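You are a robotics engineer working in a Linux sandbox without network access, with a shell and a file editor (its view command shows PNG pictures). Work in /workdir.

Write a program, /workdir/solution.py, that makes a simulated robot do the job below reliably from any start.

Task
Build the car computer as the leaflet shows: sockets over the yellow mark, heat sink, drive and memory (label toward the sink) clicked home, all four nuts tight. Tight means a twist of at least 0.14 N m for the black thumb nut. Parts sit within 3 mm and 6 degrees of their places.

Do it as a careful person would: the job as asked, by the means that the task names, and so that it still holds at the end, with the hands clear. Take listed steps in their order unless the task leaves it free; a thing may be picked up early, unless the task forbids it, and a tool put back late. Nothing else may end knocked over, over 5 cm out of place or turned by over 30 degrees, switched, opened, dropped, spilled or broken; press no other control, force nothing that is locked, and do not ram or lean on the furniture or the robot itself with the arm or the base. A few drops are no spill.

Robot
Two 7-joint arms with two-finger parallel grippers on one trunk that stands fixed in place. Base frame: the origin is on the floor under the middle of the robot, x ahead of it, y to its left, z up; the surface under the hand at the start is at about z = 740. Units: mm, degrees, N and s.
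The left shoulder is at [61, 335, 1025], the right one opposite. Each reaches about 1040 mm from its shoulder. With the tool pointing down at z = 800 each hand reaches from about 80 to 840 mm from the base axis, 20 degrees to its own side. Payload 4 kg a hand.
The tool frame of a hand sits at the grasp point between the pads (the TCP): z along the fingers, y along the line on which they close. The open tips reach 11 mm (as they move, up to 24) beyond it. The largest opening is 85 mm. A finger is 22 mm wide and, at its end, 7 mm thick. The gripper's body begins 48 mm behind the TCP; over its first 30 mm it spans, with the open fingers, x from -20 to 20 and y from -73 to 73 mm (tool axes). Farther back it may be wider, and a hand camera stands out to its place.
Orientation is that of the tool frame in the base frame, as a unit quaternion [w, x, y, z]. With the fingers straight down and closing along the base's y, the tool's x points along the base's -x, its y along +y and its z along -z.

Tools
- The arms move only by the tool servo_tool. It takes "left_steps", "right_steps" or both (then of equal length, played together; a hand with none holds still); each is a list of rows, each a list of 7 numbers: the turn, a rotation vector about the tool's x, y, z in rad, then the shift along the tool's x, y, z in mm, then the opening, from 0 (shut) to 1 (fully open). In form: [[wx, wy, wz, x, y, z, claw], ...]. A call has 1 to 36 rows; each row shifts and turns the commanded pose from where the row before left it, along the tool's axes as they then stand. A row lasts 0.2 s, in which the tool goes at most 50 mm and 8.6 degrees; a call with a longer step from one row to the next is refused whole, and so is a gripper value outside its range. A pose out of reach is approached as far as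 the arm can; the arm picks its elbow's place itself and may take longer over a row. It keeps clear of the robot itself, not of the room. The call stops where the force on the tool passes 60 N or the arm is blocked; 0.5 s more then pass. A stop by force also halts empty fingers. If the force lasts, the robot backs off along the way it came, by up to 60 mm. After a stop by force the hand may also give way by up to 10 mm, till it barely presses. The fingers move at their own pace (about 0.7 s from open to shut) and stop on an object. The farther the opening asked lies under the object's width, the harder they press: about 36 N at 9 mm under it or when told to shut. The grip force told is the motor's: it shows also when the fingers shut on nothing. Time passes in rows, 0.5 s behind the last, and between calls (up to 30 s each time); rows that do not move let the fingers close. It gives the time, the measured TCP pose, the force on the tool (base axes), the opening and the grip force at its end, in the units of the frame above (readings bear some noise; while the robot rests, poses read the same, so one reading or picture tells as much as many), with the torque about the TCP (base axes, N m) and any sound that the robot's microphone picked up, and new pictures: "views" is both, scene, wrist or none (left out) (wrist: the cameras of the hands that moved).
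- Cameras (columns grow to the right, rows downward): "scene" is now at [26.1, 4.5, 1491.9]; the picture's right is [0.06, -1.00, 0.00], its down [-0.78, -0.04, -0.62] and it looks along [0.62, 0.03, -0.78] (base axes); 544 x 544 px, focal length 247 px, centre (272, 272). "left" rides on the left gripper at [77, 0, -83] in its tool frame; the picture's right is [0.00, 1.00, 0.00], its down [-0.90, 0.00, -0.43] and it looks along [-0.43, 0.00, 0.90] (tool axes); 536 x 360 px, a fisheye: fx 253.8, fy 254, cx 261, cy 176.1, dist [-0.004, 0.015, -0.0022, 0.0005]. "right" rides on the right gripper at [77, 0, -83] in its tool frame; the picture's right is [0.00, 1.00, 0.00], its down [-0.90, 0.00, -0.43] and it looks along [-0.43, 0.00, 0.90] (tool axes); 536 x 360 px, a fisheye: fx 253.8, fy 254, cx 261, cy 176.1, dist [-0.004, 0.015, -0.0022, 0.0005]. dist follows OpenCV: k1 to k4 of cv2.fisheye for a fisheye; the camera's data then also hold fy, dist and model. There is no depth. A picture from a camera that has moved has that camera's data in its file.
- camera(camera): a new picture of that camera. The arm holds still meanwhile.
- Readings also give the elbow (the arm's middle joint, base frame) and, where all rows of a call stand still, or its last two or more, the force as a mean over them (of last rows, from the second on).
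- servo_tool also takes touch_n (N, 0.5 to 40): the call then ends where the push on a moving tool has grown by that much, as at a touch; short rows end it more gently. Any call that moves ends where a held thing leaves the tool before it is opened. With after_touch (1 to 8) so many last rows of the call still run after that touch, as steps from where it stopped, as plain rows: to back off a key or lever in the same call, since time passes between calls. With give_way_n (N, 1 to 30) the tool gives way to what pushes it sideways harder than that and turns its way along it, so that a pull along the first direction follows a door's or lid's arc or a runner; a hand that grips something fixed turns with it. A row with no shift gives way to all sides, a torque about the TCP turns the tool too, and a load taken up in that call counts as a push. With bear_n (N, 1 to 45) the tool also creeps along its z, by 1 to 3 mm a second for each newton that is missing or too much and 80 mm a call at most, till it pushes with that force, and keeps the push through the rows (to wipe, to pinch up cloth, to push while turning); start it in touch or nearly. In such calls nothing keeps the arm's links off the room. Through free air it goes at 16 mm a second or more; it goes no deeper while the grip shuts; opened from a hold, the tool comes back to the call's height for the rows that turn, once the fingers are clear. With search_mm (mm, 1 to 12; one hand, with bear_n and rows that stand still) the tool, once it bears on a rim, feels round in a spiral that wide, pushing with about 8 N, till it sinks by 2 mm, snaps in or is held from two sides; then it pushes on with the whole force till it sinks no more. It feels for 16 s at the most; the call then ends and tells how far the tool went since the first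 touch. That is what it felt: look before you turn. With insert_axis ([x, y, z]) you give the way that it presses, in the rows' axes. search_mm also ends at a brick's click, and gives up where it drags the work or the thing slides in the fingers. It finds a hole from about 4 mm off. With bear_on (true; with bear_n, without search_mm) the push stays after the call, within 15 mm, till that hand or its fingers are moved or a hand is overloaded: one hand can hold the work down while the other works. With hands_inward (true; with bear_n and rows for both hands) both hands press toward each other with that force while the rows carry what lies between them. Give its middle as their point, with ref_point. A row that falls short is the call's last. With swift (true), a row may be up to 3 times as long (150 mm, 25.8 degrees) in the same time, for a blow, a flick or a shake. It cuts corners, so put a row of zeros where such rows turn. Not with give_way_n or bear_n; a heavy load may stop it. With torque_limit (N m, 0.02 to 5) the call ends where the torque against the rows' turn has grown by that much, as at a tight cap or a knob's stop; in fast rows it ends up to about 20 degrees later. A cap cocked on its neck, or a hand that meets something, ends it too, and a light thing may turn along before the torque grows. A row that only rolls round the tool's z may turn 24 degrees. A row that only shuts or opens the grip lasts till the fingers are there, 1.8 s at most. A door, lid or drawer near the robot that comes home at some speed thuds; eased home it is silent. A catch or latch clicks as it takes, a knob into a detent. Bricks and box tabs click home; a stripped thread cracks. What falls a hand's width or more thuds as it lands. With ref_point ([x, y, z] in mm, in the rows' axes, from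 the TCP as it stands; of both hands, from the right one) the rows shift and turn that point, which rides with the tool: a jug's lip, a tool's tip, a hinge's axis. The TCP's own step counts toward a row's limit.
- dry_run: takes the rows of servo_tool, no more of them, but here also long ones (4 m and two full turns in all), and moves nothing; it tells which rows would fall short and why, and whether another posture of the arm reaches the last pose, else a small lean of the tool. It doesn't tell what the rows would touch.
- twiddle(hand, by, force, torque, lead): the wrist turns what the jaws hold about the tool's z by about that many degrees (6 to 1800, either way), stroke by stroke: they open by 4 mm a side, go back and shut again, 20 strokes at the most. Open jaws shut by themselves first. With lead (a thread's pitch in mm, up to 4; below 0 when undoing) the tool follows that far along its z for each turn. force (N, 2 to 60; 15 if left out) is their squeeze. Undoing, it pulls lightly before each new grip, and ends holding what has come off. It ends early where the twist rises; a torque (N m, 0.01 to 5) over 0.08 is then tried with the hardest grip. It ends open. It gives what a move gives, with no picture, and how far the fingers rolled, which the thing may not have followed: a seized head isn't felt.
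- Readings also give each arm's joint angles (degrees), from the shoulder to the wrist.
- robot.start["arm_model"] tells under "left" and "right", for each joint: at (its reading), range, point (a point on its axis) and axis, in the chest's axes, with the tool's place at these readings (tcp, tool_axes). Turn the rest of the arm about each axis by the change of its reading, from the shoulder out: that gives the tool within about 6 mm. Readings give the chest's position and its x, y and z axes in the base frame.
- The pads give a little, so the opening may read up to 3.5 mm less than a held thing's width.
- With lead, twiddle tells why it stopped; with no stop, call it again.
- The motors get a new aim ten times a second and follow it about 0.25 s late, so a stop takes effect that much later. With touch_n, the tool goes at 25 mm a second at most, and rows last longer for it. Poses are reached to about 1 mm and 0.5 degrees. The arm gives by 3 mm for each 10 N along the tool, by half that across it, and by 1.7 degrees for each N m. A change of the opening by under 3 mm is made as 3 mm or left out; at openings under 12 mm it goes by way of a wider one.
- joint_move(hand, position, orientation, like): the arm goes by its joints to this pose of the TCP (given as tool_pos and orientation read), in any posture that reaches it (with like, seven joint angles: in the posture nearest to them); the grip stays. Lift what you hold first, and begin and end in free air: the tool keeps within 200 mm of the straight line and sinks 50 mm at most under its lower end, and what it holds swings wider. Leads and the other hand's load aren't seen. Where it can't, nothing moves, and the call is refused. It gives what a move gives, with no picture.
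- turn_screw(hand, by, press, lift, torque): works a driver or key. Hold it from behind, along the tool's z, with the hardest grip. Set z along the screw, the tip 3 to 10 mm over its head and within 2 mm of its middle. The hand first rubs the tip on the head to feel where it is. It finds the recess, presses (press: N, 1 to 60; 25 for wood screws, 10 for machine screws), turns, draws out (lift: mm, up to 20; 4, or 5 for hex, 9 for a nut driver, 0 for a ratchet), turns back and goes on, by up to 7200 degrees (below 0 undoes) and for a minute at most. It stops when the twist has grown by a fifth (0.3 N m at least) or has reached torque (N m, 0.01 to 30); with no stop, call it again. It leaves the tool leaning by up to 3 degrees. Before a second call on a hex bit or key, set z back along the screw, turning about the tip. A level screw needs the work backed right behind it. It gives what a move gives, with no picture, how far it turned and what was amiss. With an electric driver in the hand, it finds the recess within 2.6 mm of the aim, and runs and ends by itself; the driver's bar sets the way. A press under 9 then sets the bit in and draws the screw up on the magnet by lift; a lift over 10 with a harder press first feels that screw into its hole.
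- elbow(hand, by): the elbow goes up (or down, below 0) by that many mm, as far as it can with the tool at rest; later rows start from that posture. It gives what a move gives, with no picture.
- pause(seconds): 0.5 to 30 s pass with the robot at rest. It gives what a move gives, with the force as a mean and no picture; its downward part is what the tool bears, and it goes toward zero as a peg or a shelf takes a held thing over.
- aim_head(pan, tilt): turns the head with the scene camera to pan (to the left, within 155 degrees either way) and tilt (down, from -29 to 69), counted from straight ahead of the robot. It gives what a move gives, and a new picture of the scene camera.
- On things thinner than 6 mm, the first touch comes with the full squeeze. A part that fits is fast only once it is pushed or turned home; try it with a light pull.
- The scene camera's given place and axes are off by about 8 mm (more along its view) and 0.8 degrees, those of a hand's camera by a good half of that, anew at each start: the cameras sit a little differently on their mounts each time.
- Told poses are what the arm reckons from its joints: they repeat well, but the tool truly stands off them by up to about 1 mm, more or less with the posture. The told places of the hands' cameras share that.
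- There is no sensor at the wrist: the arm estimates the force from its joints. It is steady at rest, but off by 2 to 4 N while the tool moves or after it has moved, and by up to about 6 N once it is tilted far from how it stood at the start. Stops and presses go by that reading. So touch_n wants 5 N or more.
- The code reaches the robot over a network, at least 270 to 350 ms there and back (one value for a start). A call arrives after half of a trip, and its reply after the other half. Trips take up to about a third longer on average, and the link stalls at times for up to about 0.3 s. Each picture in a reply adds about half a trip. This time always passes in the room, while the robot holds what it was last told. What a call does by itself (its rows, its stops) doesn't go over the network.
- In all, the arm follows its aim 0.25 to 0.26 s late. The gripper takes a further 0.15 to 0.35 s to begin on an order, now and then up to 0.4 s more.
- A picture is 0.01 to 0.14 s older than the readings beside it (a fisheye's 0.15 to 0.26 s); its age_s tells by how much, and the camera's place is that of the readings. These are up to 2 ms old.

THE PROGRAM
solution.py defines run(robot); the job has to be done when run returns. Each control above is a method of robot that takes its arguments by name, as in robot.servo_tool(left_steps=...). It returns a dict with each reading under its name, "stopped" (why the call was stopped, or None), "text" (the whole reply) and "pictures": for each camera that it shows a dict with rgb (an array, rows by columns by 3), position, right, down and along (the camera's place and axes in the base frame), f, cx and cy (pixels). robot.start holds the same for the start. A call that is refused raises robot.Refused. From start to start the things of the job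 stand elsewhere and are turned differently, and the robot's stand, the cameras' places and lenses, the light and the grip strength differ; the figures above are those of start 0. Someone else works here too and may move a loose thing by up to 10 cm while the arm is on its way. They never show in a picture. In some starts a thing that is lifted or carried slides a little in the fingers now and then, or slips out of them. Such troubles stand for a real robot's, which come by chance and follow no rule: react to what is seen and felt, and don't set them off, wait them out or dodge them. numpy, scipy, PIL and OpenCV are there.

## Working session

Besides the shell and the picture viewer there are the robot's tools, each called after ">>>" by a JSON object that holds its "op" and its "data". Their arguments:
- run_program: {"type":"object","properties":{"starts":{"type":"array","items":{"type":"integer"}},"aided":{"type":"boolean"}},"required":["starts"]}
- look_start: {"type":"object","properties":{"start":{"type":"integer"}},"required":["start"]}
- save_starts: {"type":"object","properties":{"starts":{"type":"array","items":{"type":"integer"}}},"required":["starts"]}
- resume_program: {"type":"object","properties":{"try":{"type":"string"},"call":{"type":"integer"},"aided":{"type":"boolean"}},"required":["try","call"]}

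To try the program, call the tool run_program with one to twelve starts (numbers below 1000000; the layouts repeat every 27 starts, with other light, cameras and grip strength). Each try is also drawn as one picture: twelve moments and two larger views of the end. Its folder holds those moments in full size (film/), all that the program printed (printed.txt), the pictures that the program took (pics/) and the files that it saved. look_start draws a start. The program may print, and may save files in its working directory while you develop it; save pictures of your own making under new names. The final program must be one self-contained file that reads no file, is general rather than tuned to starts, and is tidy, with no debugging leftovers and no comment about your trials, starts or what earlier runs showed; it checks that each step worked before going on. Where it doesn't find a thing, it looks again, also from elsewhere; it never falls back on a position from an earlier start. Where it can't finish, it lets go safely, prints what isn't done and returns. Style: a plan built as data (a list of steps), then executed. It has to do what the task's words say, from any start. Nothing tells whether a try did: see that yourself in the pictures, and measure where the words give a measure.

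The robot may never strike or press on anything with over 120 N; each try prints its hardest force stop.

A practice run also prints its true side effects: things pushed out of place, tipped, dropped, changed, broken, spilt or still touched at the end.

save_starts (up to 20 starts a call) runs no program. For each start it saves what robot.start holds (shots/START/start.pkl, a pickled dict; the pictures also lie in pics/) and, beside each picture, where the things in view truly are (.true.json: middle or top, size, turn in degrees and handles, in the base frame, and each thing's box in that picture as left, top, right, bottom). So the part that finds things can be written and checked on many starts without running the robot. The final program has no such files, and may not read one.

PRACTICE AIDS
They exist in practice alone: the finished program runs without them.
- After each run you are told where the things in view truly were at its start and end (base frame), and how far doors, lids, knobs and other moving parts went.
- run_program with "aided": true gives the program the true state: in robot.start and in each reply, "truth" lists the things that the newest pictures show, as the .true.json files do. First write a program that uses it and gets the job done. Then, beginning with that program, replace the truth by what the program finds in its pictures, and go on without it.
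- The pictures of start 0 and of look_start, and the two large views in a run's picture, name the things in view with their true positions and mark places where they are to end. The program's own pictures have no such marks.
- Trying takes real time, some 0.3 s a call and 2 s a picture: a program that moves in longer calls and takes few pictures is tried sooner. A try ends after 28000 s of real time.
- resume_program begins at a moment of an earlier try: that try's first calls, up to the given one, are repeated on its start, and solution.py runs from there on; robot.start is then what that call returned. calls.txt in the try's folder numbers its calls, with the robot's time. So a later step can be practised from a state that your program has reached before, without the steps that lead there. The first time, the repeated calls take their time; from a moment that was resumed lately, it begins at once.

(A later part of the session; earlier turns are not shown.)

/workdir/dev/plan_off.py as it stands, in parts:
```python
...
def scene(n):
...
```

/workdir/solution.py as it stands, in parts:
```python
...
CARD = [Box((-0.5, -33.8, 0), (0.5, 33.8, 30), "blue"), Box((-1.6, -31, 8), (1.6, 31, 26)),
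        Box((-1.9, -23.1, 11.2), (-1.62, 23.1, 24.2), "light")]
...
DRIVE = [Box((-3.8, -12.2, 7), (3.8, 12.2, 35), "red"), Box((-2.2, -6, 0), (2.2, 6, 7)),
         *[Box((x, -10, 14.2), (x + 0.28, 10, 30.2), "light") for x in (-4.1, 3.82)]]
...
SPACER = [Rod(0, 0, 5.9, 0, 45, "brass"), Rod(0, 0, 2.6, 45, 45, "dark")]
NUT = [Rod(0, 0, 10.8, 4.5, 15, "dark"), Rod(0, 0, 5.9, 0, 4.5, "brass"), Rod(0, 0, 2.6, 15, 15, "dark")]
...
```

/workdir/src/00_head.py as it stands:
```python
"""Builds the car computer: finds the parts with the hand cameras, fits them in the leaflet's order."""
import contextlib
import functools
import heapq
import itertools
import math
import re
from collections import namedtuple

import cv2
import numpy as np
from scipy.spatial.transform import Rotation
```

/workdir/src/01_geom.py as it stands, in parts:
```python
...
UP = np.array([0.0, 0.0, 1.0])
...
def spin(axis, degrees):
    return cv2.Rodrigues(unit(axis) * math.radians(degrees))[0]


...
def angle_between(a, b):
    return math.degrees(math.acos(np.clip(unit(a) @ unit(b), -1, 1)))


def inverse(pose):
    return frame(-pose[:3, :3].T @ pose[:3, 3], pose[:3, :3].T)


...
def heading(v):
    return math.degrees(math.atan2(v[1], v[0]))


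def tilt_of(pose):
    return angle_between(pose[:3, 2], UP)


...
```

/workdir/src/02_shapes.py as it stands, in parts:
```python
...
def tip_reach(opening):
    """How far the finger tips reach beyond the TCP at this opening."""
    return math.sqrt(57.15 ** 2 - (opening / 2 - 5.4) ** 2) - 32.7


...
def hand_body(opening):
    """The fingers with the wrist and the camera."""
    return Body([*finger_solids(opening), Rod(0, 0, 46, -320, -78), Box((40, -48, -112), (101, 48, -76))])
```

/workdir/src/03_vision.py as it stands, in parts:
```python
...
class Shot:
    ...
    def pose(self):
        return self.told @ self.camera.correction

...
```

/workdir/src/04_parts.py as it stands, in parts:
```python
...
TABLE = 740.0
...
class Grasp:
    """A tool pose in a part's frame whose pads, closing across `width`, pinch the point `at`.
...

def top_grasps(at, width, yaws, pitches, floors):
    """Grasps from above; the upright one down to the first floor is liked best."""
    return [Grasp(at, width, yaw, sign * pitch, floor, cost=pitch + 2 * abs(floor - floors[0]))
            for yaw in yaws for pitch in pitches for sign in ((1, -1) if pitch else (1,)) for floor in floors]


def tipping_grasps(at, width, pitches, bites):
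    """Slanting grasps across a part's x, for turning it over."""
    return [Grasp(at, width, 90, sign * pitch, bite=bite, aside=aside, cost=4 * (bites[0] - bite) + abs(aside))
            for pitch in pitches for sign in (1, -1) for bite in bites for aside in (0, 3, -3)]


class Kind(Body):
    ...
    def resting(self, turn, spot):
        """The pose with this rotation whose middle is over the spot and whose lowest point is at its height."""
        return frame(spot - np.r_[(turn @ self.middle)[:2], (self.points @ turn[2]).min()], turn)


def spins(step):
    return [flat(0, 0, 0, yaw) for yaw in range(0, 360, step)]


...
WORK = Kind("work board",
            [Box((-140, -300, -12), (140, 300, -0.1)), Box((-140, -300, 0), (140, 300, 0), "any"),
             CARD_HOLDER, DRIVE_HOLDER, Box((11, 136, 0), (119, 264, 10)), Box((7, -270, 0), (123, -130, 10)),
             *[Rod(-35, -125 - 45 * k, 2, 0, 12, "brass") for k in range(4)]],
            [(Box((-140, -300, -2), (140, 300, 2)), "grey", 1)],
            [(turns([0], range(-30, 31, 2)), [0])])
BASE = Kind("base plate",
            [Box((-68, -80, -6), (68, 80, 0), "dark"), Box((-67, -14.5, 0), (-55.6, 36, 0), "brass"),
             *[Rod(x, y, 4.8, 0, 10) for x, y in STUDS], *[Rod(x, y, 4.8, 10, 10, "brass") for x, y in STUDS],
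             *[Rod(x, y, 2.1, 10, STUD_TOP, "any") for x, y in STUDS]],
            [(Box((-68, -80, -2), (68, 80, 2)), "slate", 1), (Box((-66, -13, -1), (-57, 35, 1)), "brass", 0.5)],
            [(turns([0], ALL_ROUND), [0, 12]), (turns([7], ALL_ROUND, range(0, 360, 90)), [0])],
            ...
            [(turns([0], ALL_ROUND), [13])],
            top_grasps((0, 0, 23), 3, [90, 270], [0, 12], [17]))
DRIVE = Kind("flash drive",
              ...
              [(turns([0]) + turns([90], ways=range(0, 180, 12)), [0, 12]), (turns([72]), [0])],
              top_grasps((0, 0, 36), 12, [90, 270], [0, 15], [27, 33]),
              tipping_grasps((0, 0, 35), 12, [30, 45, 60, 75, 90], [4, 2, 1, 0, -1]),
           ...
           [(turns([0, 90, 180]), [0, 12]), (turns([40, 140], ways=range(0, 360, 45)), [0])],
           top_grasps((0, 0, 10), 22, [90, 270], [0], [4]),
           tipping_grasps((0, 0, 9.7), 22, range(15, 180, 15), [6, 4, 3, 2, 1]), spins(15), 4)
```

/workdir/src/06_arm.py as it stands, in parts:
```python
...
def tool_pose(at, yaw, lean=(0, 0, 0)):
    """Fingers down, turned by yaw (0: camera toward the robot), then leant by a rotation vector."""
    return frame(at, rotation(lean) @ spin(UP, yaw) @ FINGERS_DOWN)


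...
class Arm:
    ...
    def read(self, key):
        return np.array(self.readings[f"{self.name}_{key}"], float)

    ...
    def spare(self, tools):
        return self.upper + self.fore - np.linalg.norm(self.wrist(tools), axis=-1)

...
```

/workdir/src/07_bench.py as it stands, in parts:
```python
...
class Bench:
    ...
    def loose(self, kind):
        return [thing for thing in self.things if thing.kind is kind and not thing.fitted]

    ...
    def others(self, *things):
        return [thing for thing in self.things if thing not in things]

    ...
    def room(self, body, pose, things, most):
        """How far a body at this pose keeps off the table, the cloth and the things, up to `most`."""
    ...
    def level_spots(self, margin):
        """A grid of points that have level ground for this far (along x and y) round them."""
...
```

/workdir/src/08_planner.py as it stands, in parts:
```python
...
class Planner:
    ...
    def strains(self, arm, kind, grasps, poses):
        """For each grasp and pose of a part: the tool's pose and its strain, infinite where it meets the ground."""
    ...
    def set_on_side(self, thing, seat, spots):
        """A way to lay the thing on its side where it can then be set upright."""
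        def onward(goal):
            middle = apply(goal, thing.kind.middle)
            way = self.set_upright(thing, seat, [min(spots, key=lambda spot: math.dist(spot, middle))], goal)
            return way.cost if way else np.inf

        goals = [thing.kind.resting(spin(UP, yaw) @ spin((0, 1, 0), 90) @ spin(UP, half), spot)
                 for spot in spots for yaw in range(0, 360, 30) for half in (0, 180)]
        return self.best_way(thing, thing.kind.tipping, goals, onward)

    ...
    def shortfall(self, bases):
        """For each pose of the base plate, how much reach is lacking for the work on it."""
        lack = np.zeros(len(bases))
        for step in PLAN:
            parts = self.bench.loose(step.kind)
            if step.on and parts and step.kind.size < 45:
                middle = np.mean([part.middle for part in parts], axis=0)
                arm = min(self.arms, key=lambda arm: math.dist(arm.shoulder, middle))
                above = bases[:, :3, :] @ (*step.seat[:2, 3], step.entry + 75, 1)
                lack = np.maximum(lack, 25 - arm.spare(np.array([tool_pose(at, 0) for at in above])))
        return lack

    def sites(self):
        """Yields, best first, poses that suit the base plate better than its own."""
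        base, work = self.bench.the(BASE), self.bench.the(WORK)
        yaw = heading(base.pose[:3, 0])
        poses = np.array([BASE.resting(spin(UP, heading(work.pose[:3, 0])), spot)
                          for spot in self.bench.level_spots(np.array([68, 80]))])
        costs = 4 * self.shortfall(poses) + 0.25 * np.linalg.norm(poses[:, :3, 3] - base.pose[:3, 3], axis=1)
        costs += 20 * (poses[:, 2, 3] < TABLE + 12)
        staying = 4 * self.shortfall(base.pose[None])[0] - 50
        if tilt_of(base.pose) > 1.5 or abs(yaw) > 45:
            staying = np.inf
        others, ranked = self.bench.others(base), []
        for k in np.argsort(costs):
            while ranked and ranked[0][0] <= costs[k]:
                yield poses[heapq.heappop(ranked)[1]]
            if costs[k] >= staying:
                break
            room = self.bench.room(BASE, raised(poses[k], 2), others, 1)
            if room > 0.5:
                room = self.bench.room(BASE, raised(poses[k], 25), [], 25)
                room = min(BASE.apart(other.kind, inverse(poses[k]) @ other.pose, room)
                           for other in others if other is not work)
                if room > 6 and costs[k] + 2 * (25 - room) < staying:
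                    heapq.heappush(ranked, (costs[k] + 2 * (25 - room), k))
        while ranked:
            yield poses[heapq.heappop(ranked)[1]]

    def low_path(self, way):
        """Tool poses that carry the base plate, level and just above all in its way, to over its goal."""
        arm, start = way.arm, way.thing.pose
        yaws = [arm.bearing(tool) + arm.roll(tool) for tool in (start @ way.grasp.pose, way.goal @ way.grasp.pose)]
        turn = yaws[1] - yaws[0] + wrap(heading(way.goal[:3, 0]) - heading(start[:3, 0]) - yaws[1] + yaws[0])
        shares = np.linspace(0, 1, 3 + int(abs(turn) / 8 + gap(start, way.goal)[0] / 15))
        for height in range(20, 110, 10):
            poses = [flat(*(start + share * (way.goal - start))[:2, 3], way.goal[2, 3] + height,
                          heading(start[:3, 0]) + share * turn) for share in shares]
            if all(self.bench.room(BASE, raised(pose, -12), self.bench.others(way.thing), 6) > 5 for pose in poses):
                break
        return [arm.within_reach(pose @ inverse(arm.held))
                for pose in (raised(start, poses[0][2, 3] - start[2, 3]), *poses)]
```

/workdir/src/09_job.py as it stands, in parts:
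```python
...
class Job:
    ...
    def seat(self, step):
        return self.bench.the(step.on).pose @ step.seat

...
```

```bash
cd /workdir; python3 - <<'E'
p='/workdir/src/08_planner.py'; s=open(p).read()
s=s.replace("spin(UP, yaw) @ spin((0, 1, 0), 90) @ spin(UP, half)","spin(UP, yaw) @ spin((1, 0, 0), 90) @ spin(UP, half)")
a=s.index('        lack = np.zeros(len(bases))'); b=s.index('    def sites(')
s=s[:a]+'''        lack = np.zeros(len(bases))
        for step in PLAN:
            if step.kind in (DRIVE, CARD, SPACER):
                above = bases[:, :3, :] @ (*step.seat[:2, 3], step.entry + 70, 1)
                tools = np.array([tool_pose(at, 0) for at in above])
                arms = [arm for arm in self.arms if step.kind is SPACER
                        or any(arm.spare(tool_pose(part.middle, 0)) > 0 for part in self.bench.loose(step.kind))]
                lack = np.maximum(lack, np.min([25 - arm.spare(tools) for arm in arms or self.arms], axis=0))
        return lack

'''+s[b:]
open(p,'w').write(s)
E
python3 dev/plan_off.py
```

```text
0: base [638.  22.] y0 lack 4 ma:L4 he:L3 dr:L5 me:L31 sp:L2 sp:R9 sp:L0 sp:R0 to:R7 nu:L26 nu:R20 nu:R13 nu:R10 2s
1: base [678. -69.] y118 lack 53 -> [507. -42. 746.] r4 h70 lack 0 ma:L26(12,12) he:L4 dr:L5 me:L24 sp:R1 sp:R1 sp:R0 sp:R0 to:R16(8,8) nu:R10 nu:R10 nu:R10 nu:FAIL 2s
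2: base [594.  17.] y-1 lack 0 ma:L4 he:L14(36,0) dr:L5 me:L25 sp:L2 sp:R1 sp:L0 sp:R0 to:R1 nu:L10 nu:R10 nu:R10 nu:R11 3s
3: base [588.  22.] y0 lack 0 ma:L4 he:L8(20,0) dr:L5 me:L25 sp:L2 sp:R1 sp:L0 sp:R71(30,60)>R0 to:R1 nu:R25 nu:R10 nu:R12 nu:R12 3s
4: base [648. -83.] y-1 lack 51 -> [453.  50. 746.] r1 h60 lack 0 ma:L14 he:L2 dr:L5 me:L24 sp:R0 sp:R1 sp:R0 sp:R0 to:R2 nu:R10 nu:L10 nu:L11 nu:R60(19,30)>R10 10s
5: base [588.  22.] y0 lack 0 ma:L4 he:L6(14,0) dr:L5 me:L25 sp:L2 sp:R1 sp:L0 sp:R0 to:R1 nu:L10 nu:R10 nu:R12 nu:FAIL 2s
6: base [588.  22.] y0 lack 0 ma:L4 he:L8(21,0) dr:L5 me:L25 sp:L2 sp:R2 sp:L0 sp:R0 to:R1 nu:L11 nu:R10 nu:R27 nu:R51(15,15)>R10 17s
7: base [588.  22.] y0 lack 0 ma:L4 he:L2 dr:L5 me:L25 sp:L2 sp:R1 sp:R0 sp:R0 to:R1 nu:L10 nu:R10 nu:R15 nu:R21 3s
8: base [588.  22.] y0 lack 0 ma:L4 he:L3 dr:L5 me:L25 sp:L2 sp:R1 sp:L0 sp:R0 to:R1 nu:L10 nu:R10 nu:R10 nu:R81(60,30)>R10 12s
9: base [588.  22.] y0 lack 0 ma:L4 he:L7(18,0) dr:L5 me:L25 sp:L2 sp:R2 sp:L0 sp:R65(30,60)>R0 to:R1 nu:L10 nu:R10 nu:R11 nu:R14 3s
10: base [676.  26.] y83 lack 44 -> [638.  12. 758.] l3 h20 lack 0 ma:L15(6,6) he:L2 dr:L6 me:L33 sp:L3 sp:R7 sp:L0 sp:R0 to:R17(8,8) nu:L14 nu:R19 nu:R55(15,15)>L10 nu:FAIL 14s
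11: base [638. -28.] y0 lack 17 ma:L4 he:L2 dr:L15 me:L46(12,12) sp:L10 sp:R2 sp:R0 sp:R0 to:R1 nu:L20 nu:R12 nu:R10 nu:R12 3s
12: base [638.  22.] y0 lack 4 ma:L4 he:L1 dr:L5 me:L31 sp:L2 sp:R9 sp:L0 sp:R0 to:R7 nu:L13 nu:R20 nu:L11 nu:R12 3s
13: base [638.  22.] y0 lack 4 ma:L4 he:L8(17,0) dr:L5 me:L32 sp:L2 sp:R9 sp:R1 sp:R67(30,60)>R0 to:R7 nu:L12 nu:R20 nu:L10 nu:R10 3s
14: base [640. -28.] y0 lack 19 -> [620. -18. 758.] r0 h20 lack 0 ma:L4 he:R8(21,0) dr:L7 me:L33 sp:L2 sp:R2 sp:R0 sp:R0 to:R1 nu:L12 nu:R10 nu:R10 nu:R53(15,15)>R10 15s
15: base [588.  22.] y0 lack 0 ma:L4 he:L12(6,30)>L1 dr:L5 me:L25 sp:L2 sp:R1 sp:L0 sp:R0 to:R1 nu:L10 nu:R10 nu:L10 nu:R12 3s
16: base [596.  12.] y0 lack 0 ma:L4 he:L2 dr:L5 me:L25 sp:L2 sp:R2 sp:L0 sp:R0 to:R1 nu:R25 nu:R10 nu:R10 nu:R10 3s
17: base [688.  22.] y0 lack 48 -> [628.  22. 758.] l4 h20 lack 0 ma:L15(6,6) he:L2 dr:L5 me:L28 sp:L2 sp:R6 sp:R0 sp:R89>R63(30,60)>R0 to:R17(8,8) nu:L10 nu:R16 nu:R10 nu:R14 11s
18: base [588.  22.] y0 lack 0 ma:L4 he:R10(23,0) dr:L5 me:L25 sp:L2 sp:R1 sp:L0 sp:R0 to:R1 nu:L15 nu:R10 nu:R11 nu:R18 3s
19: base [599.   8.] y178 lack 0 -> [598.  12. 758.] l11 h20 lack 0 ma:L4 he:L1 dr:L5 me:L25 sp:L2 sp:R2 sp:L0 sp:R0 to:R1 nu:L10 nu:R10 nu:R21 nu:R27 3s
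20: base [459.  31.] y7 lack 0 -> [528.  32. 758.] r3 h20 lack 0 ma:L4 he:L12 dr:L5 me:L25 sp:R1 sp:L1 sp:L0 sp:L0 to:R2 nu:L10 nu:R10 nu:R11 nu:R104(60,30)>R10 13s
21: base [594.  13.] y1 lack 0 ma:L4 he:R23 dr:L5 me:L25 sp:L2 sp:R2 sp:R0 sp:R98>R64(30,60)>R0 to:R1 nu:L10 nu:R10 nu:R10 nu:R10 10s
22: base [638. -28.] y0 lack 16 -> [628.  -8. 758.] l0 h20 lack 0 ma:L4 he:L2 dr:L7 me:L33 sp:L2 sp:R2 sp:R0 sp:R67(30,60)>R0 to:R1 nu:L13 nu:R10 nu:R10 nu:R10 2s
23: base [688. -78.] y0 lack 83 -> [488.  12. 746.] r1 h60 lack 0 ma:L24(6,6) he:L2 dr:L5 me:L24 sp:R1 sp:R1 sp:R0 sp:R0 to:R14(8,8) nu:L10 nu:R10 nu:R10 nu:FAIL 2s
24: base [588.  22.] y0 lack 0 ma:L4 he:L2 dr:L5 me:L25 sp:L2 sp:R1 sp:L0 sp:R0 to:R1 nu:L10 nu:R10 nu:R10 nu:R49(15,15)>R10 18s
25: base [607. -83.] y-109 lack 0 -> [588. -78. 758.] r3 h20 lack 0 ma:L7 he:R1 dr:L9 me:L33 sp:R1 sp:R2 sp:R0 sp:R0 to:R1 nu:R10 nu:R10 nu:R10 nu:FAIL 2s
26: base [638. -28.] y0 lack 17 ma:L4 he:R5(14,0) dr:L15 me:L46(12,12) sp:L9 sp:R2 sp:R1 sp:R63(30,60)>R0 to:R1 nu:L21 nu:R12 nu:R10 nu:R12 2s
```

```bash
cd /workdir; cat > /tmp/a.py <<'E'
__name__='x'
exec(open('/workdir/dev/plan_off.py').read())
job=scene(5); B=job.bench; P=job.planner
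th=[t for t in B.loose(NUT) if t.pose[2,2]<0][0]; print(th.pose)
R=job.arms[1]; G=NUT.tipping
def desc(g): 
    d=inverse(g.pinch)@g.pose; return f"p{angle_between(-UP,g.pose[:3,2]):.0f}{'+' if g.pose[1,2]>0 else '-'} a{d[0,3]:.0f} b{d[2,3]+tip_reach(22):.0f}"
def ok(poses):
    t,s=P.strains(R,NUT,G,np.array(poses)); return {desc(g) for g,x in zip(G,s) if np.isfinite(x.min())}
spot=np.array([450,-100,740.])
a=ok(th.pose@NUT.twins); b=ok([NUT.resting(spin(UP,y)@spin((1,0,0),90)@spin(UP,h),spot) for y in range(0,360,30) for h in(0,180)]); c=ok([NUT.resting(spin(UP,y),spot) for y in range(0,360,30)])
print(sorted(a)); print('ab',sorted(a&b)); print('bc',sorted(b&c))
job=scene(24); B=job.bench; P=job.planner
for t in B.loose(NUT): print(t.middle,[round(B.room(hand_body(34),t.pose@w@NUT.grasps[0].pose,B.others(t),6),1) for w in NUT.twins[:12]])
E
python3 /tmp/a.py
```

```text
[[ -0.99756405   0.06975647   0.         430.        ]
 [  0.06975647   0.99756405  -0.          28.        ]
 [ -0.           0.          -1.         755.        ]
 [  0.           0.           0.           1.        ]]
['p150+ a3 b1', 'p150- a-3 b1', 'p165+ a-0 b2', 'p165+ a-3 b1', 'p165+ a0 b1', 'p165+ a3 b1', 'p165+ a3 b2', 'p165+ a3 b3', 'p165- a-3 b1', 'p165- a-3 b2', 'p165- a-3 b3', 'p165- a0 b1', 'p165- a0 b2', 'p165- a3 b1']
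ab []
bc ['p30+ a-0 b1', 'p30+ a3 b1', 'p30+ a3 b2', 'p45+ a0 b1', 'p45+ a0 b2', 'p45- a-0 b1', 'p45- a0 b2', 'p60- a3 b1', 'p60- a3 b2', 'p60- a3 b3', 'p60- a3 b4']
[ 575.   -275.    761.75] [np.float64(4.9), np.float64(4.9), np.float64(4.9), np.float64(4.9), np.float64(4.9), np.float64(4.9), np.float64(4.9), np.float64(4.9), np.float64(4.9), np.float64(4.9), np.float64(4.9), np.float64(4.9)]
[471.    13.   761.75] [np.float64(4.9), np.float64(4.9), np.float64(4.9), np.float64(4.9), np.float64(4.9), np.float64(4.9), np.float64(4.9), np.float64(4.9), np.float64(4.9), np.float64(4.9), np.float64(4.9), np.float64(4.9)]
[ 519.   -290.    749.75] [np.float64(-4.9), np.float64(-4.9), np.float64(-4.9), np.float64(-4.9), np.float64(-4.9), np.float64(-4.9), np.float64(-4.9), np.float64(0.2), np.float64(-4.2), np.float64(-4.9), np.float64(-4.9), np.float64(-4.9)]
[ 447.   -290.    749.75] [np.float64(4.9), np.float64(4.9), np.float64(4.9), np.float64(4.9), np.float64(4.9), np.float64(1.4), np.float64(-1.2), np.float64(-0.3), np.float64(-1.1), np.float64(-1.0), np.float64(3.7), np.float64(4.9)]
```

```bash
cd /workdir; python3 - <<'E'
p='/workdir/src/08_planner.py'; s=open(p).read()
a=s.index('    def sites('); b=s.index('    def low_path(')
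s=s[:a]+'''    def sites(self):
        """The poses that suit the base plate better than its own, best first."""
        base, work = self.bench.the(BASE), self.bench.the(WORK)
        poses = np.array([base.pose, *(BASE.resting(work.pose[:3, :3], spot)
                                       for spot in self.bench.level_spots(np.array([68, 80])))])
        costs = self.shortfall(poses) ** 2 / 4 + 0.25 * np.linalg.norm(poses[:, :3, 3] - base.pose[:3, 3], axis=1)
        costs[1:] += 25 + 20 * (poses[1:, 2, 3] < TABLE + 12)
        for thing in self.bench.others(base):
            points = thing.points[::2] if thing is not work else thing.points[work.kind.points[:, 2] > 1][::3]
            local = (points[:, :2] - poses[:, None, :2, 3]) @ poses[:, :2, :2]
            room = np.linalg.norm(np.maximum(np.abs(local) - (68, 80), 0), axis=2).min(1)
            costs[1:] += np.where(room[1:] > 6, np.maximum(20 - room[1:], 0), np.inf)
        if tilt_of(base.pose) > 1.5 or abs(heading(base.pose[:3, 0])) > 45:
            costs[0] = np.inf
        return [poses[k] for k in np.argsort(costs) if costs[k] < costs[0]]

'''+s[b:]
open(p,'w').write(s)
p='/workdir/src/04_parts.py'; s=open(p).read()
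s=s.replace('''def top_grasps(at, width, yaws, pitches, floors):
    """Grasps from above; the upright one down to the first floor is liked best."""
    return [Grasp(at, width, yaw, sign * pitch, floor, cost=pitch + 2 * abs(floor - floors[0]))
            for yaw in yaws for pitch in pitches for sign in ((1, -1) if pitch else (1,)) for floor in floors]
''','''def top_grasps(at, width, yaws, pitches, floors, asides=(0,)):
    """Grasps from above; the upright, central one down to the first floor is liked best."""
    return [Grasp(at, width, yaw, pitch, floor, None, aside, abs(pitch) + 2 * abs(floor - floors[0]) + abs(aside))
            for yaw in yaws for pitch in sorted({*pitches, *np.negative(pitches)}) for floor in floors for aside in asides]
''')
s=s.replace("top_grasps((0, 0, 36), 12, [90, 270], [0, 15], [27, 33])","top_grasps((0, 0, 36), 12, [90], [0, 15], [27, 33], [0, 4, -4])")
s=s.replace("top_grasps((0, 0, 10), 22, [90, 270], [0], [4])","top_grasps((0, 0, 10), 22, [90], [0], [4, 7], [0, 4, -4])")
s=s.replace("tipping_grasps((0, 0, 9.7), 22, range(15, 180, 15), [6, 4, 3, 2, 1]), spins(15), 4)","[*tipping_grasps((0, 0, 10), 22, range(15, 91, 15), [6, 4, 3, 2, 1]),\n            *tipping_grasps((0, 0, 6.5), 22, range(105, 180, 15), [6, 4, 3, 2, 1])], spins(10), 4)")
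s=s.replace("top_grasps((0, 0, 23), 3, [90, 270], [0, 12], [17])","top_grasps((0, 0, 23), 3, [90, 270], [0, 12], [18])")
open(p,'w').write(s)
E
sed -i '/^import heapq/d' src/00_head.py; python3 dev/plan_off.py
```

```text
0: base [638.  22.] y0 lack 4 ma:L4 he:L3 dr:L5 me:L27 sp:L2 sp:R9 sp:L0 sp:R0 to:R7 nu:L13 nu:R16 nu:R9 nu:R6 4s
1: base [678. -69.] y118 lack 53 -> [647.   8. 758.] l9 h20 lack 6 ma:L25(12,12) he:L3 dr:L10 me:L32 sp:L7 sp:R8 sp:R0 sp:R0 to:R16(8,8) nu:R13>L13 nu:R15 nu:R7 nu:L157(60,30)>R79(60,30)>R6 234s
2: base [594.  17.] y-1 lack 0 ma:L4 he:L14(36,0) dr:L5 me:L21 sp:L2 sp:R1 sp:L0 sp:R0 to:R1 nu:L6 nu:R6 nu:R6 nu:R7 6s
3: base [588.  22.] y0 lack 0 ma:L4 he:L8(20,0) dr:L5 me:L21 sp:L2 sp:R1 sp:L0 sp:R71(30,60)>R0 to:R1 nu:R21 nu:R6 nu:R9 nu:R10 5s
4: base [648. -83.] y-1 lack 51 -> [453.  40. 746.] r1 h60 lack 0 ma:L14 he:L2 dr:L5 me:L20 sp:R0 sp:R1 sp:R0 sp:R0 to:R1 nu:L6 nu:R6 nu:L7 nu:R55(16,30)>R6 17s
5: base [588.  22.] y0 lack 0 ma:L4 he:L6(14,0) dr:L5 me:L21 sp:L2 sp:R1 sp:L0 sp:R0 to:R1 nu:L6 nu:R6 nu:R9 nu:L160(30,60)>R78(30,60)>L6 138s
6: base [588.  22.] y0 lack 0 ma:L4 he:L8(21,0) dr:L5 me:L21 sp:L2 sp:R2 sp:L0 sp:R0 to:R1 nu:L11 nu:R6 nu:R11 nu:R21 9s
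7: base [588.  22.] y0 lack 0 ma:L4 he:L2 dr:L5 me:L21 sp:L2 sp:R1 sp:R0 sp:R0 to:R1 nu:L7 nu:R6 nu:R7 nu:R12 6s
8: base [588.  22.] y0 lack 0 ma:L4 he:L3 dr:L5 me:L21 sp:L2 sp:R1 sp:L0 sp:R0 to:R1 nu:L6 nu:R6 nu:R6 nu:R77(60,30)>R6 23s
9: base [588.  22.] y0 lack 0 ma:L4 he:L7(18,0) dr:L5 me:L21 sp:L2 sp:R2 sp:L0 sp:R65(30,60)>R0 to:R1 nu:L6 nu:R6 nu:R11 nu:R11 7s
Still running in the background as job /tmp/bash_jobs.1000/d44ff5f023be (pid 3365).
```

```bash
cat /tmp/bash_jobs.1000/d44ff5f023be/rc 2>/dev/null; tail -60 /tmp/bash_jobs.1000/d44ff5f023be/stdout; cd /workdir; wc -l src/*.py dev/*; ps aux | grep python | head
```

```text
0
0: base [638.  22.] y0 lack 4 ma:L4 he:L3 dr:L5 me:L27 sp:L2 sp:R9 sp:L0 sp:R0 to:R7 nu:L13 nu:R16 nu:R9 nu:R6 4s
1: base [678. -69.] y118 lack 53 -> [647.   8. 758.] l9 h20 lack 6 ma:L25(12,12) he:L3 dr:L10 me:L32 sp:L7 sp:R8 sp:R0 sp:R0 to:R16(8,8) nu:R13>L13 nu:R15 nu:R7 nu:L157(60,30)>R79(60,30)>R6 234s
2: base [594.  17.] y-1 lack 0 ma:L4 he:L14(36,0) dr:L5 me:L21 sp:L2 sp:R1 sp:L0 sp:R0 to:R1 nu:L6 nu:R6 nu:R6 nu:R7 6s
3: base [588.  22.] y0 lack 0 ma:L4 he:L8(20,0) dr:L5 me:L21 sp:L2 sp:R1 sp:L0 sp:R71(30,60)>R0 to:R1 nu:R21 nu:R6 nu:R9 nu:R10 5s
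4: base [648. -83.] y-1 lack 51 -> [453.  40. 746.] r1 h60 lack 0 ma:L14 he:L2 dr:L5 me:L20 sp:R0 sp:R1 sp:R0 sp:R0 to:R1 nu:L6 nu:R6 nu:L7 nu:R55(16,30)>R6 17s
5: base [588.  22.] y0 lack 0 ma:L4 he:L6(14,0) dr:L5 me:L21 sp:L2 sp:R1 sp:L0 sp:R0 to:R1 nu:L6 nu:R6 nu:R9 nu:L160(30,60)>R78(30,60)>L6 138s
6: base [588.  22.] y0 lack 0 ma:L4 he:L8(21,0) dr:L5 me:L21 sp:L2 sp:R2 sp:L0 sp:R0 to:R1 nu:L11 nu:R6 nu:R11 nu:R21 9s
7: base [588.  22.] y0 lack 0 ma:L4 he:L2 dr:L5 me:L21 sp:L2 sp:R1 sp:R0 sp:R0 to:R1 nu:L7 nu:R6 nu:R7 nu:R12 6s
8: base [588.  22.] y0 lack 0 ma:L4 he:L3 dr:L5 me:L21 sp:L2 sp:R1 sp:L0 sp:R0 to:R1 nu:L6 nu:R6 nu:R6 nu:R77(60,30)>R6 23s
9: base [588.  22.] y0 lack 0 ma:L4 he:L7(18,0) dr:L5 me:L21 sp:L2 sp:R2 sp:L0 sp:R65(30,60)>R0 to:R1 nu:L6 nu:R6 nu:R11 nu:R11 7s
10: base [676.  26.] y83 lack 44 -> [638.  12. 758.] l3 h20 lack 0 ma:L15(6,6) he:L2 dr:L6 me:L29 sp:L3 sp:R7 sp:L0 sp:R0 to:R17(8,8) nu:L11 nu:R15 nu:R26 nu:L157(60,30)>R78(60,30)>R6 210s
11: base [638. -28.] y0 lack 17 -> [638.   2. 758.] l0 h20 lack 3 ma:L4 he:L2 dr:L8 me:L31 sp:L5 sp:R6 sp:R0 sp:R0 to:R2 nu:L12 nu:R13 nu:R6 nu:R8 5s
12: base [638.  22.] y0 lack 4 ma:L4 he:L1 dr:L5 me:L28 sp:L2 sp:R9 sp:L0 sp:R0 to:R7 nu:L9 nu:R16 nu:L7 nu:R8 5s
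13: base [638.  22.] y0 lack 4 ma:L4 he:L8(17,0) dr:L5 me:L28 sp:L2 sp:R9 sp:R1 sp:R67(30,60)>R0 to:R7 nu:L9 nu:R16 nu:R9 nu:R6 4s
14: base [640. -28.] y0 lack 19 -> [620. -18. 758.] r0 h20 lack 0 ma:L4 he:R8(21,0) dr:L7 me:L29 sp:L2 sp:R2 sp:R0 sp:R0 to:R1 nu:L9 nu:R6 nu:R6 nu:R29 5s
15: base [588.  22.] y0 lack 0 ma:L4 he:L12(6,30)>L1 dr:L5 me:L21 sp:L2 sp:R1 sp:L0 sp:R0 to:R1 nu:L6 nu:R6 nu:L6 nu:R8 6s
16: base [596.  12.] y0 lack 0 ma:L4 he:L2 dr:L5 me:L21 sp:L2 sp:R2 sp:L0 sp:R0 to:R1 nu:R21 nu:R6 nu:R6 nu:R6 5s
17: base [688.  22.] y0 lack 48 -> [638.  12. 758.] l4 h20 lack 0 ma:L15(6,6) he:L2 dr:L7 me:L29 sp:L3 sp:R8 sp:R0 sp:R89>R63(30,60)>R0 to:R17(8,8) nu:L10 nu:R15 nu:R7 nu:R12 14s
18: base [588.  22.] y0 lack 0 ma:L4 he:R10(23,0) dr:L5 me:L21 sp:L2 sp:R1 sp:L0 sp:R0 to:R1 nu:L13 nu:R6 nu:R7 nu:R10 5s
19: base [599.   8.] y178 lack 0 -> [598.  12. 758.] l11 h20 lack 0 ma:L4 he:L1 dr:L5 me:L21 sp:L2 sp:R2 sp:L0 sp:R0 to:R1 nu:L6 nu:R8 nu:R15 nu:R20 10s
20: base [459.  31.] y7 lack 0 -> [528.  32. 758.] r3 h20 lack 0 ma:L4 he:L12 dr:L5 me:L21 sp:R1 sp:L1 sp:L0 sp:L0 to:R2 nu:R6 nu:R6 nu:R7 nu:R101(60,30)>R6 25s
21: base [594.  13.] y1 lack 0 ma:L4 he:R23 dr:L5 me:L21 sp:L2 sp:R2 sp:R0 sp:R98>R64(30,60)>R0 to:R1 nu:L6 nu:R6 nu:R6 nu:R6 15s
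22: base [638. -28.] y0 lack 16 -> [628. -18. 758.] l0 h20 lack 3 ma:L4 he:L2 dr:L9 me:L31 sp:L4 sp:R2 sp:R0 sp:R67(30,60)>R0 to:R1 nu:L11 nu:R6 nu:R6 nu:R6 4s
23: base [688. -78.] y0 lack 83 -> [488.   2. 746.] r1 h60 lack 0 ma:L24(6,6) he:L2 dr:L5 me:L20 sp:R1 sp:R1 sp:R0 sp:R0 to:R14(8,8) nu:R6 nu:R6 nu:L6 nu:R160(30,60)>L80(60,30)>L6 69s
24: base [588.  22.] y0 lack 0 ma:L4 he:L2 dr:L5 me:L21 sp:L2 sp:R1 sp:L0 sp:R0 to:R1 nu:L6 nu:R6 nu:R6 nu:R21 5s
25: base [607. -83.] y-109 lack 0 -> [598. -68. 758.] r3 h20 lack 1 ma:L7 he:R1 dr:L10 me:L30 sp:R1 sp:R2 sp:R0 sp:R0 to:R1 nu:R6 nu:R6 nu:R6 nu:R159(30,60)>L78(60,30)>R6 118s
26: base [638. -28.] y0 lack 17 -> [638.   2. 758.] l0 h20 lack 2 ma:L4 he:R6(14,0) dr:L8 me:L31 sp:L5 sp:R6 sp:R0 sp:R63(30,60)>R0 to:R2 nu:L12 nu:R13 nu:R6 nu:R8 4s
    13 src/00_head.py
    88 src/01_geom.py
   181 src/02_shapes.py
   185 src/03_vision.py
   146 src/04_parts.py
   193 src/05_search.py
   182 src/06_arm.py
   131 src/07_bench.py
   137 src/08_planner.py
   382 src/09_job.py
    60 dev/ba.py
    18 dev/cal_off.py
    39 dev/e1.py
    17 dev/e2.py
    61 dev/e3.py
    44 dev/e4.py
    36 dev/e5.py
    35 dev/e6.py
    57 dev/env.py
    45 dev/lib0.py
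     2 dev/m1.pkl
    63 dev/meas1.py
    26 dev/meas2.py
    13 dev/meas3.py
     3 dev/mk.sh
    14 dev/mounts.pkl
    17 dev/ortho0.py
    41 dev/plan_off.py
     2 dev/pr.sh
    24 dev/t.py
    70 dev/util.py
  2325 total
agent     3396  0.0  0.0   4320  2692 ?        S    00:14   0:00 grep python
```

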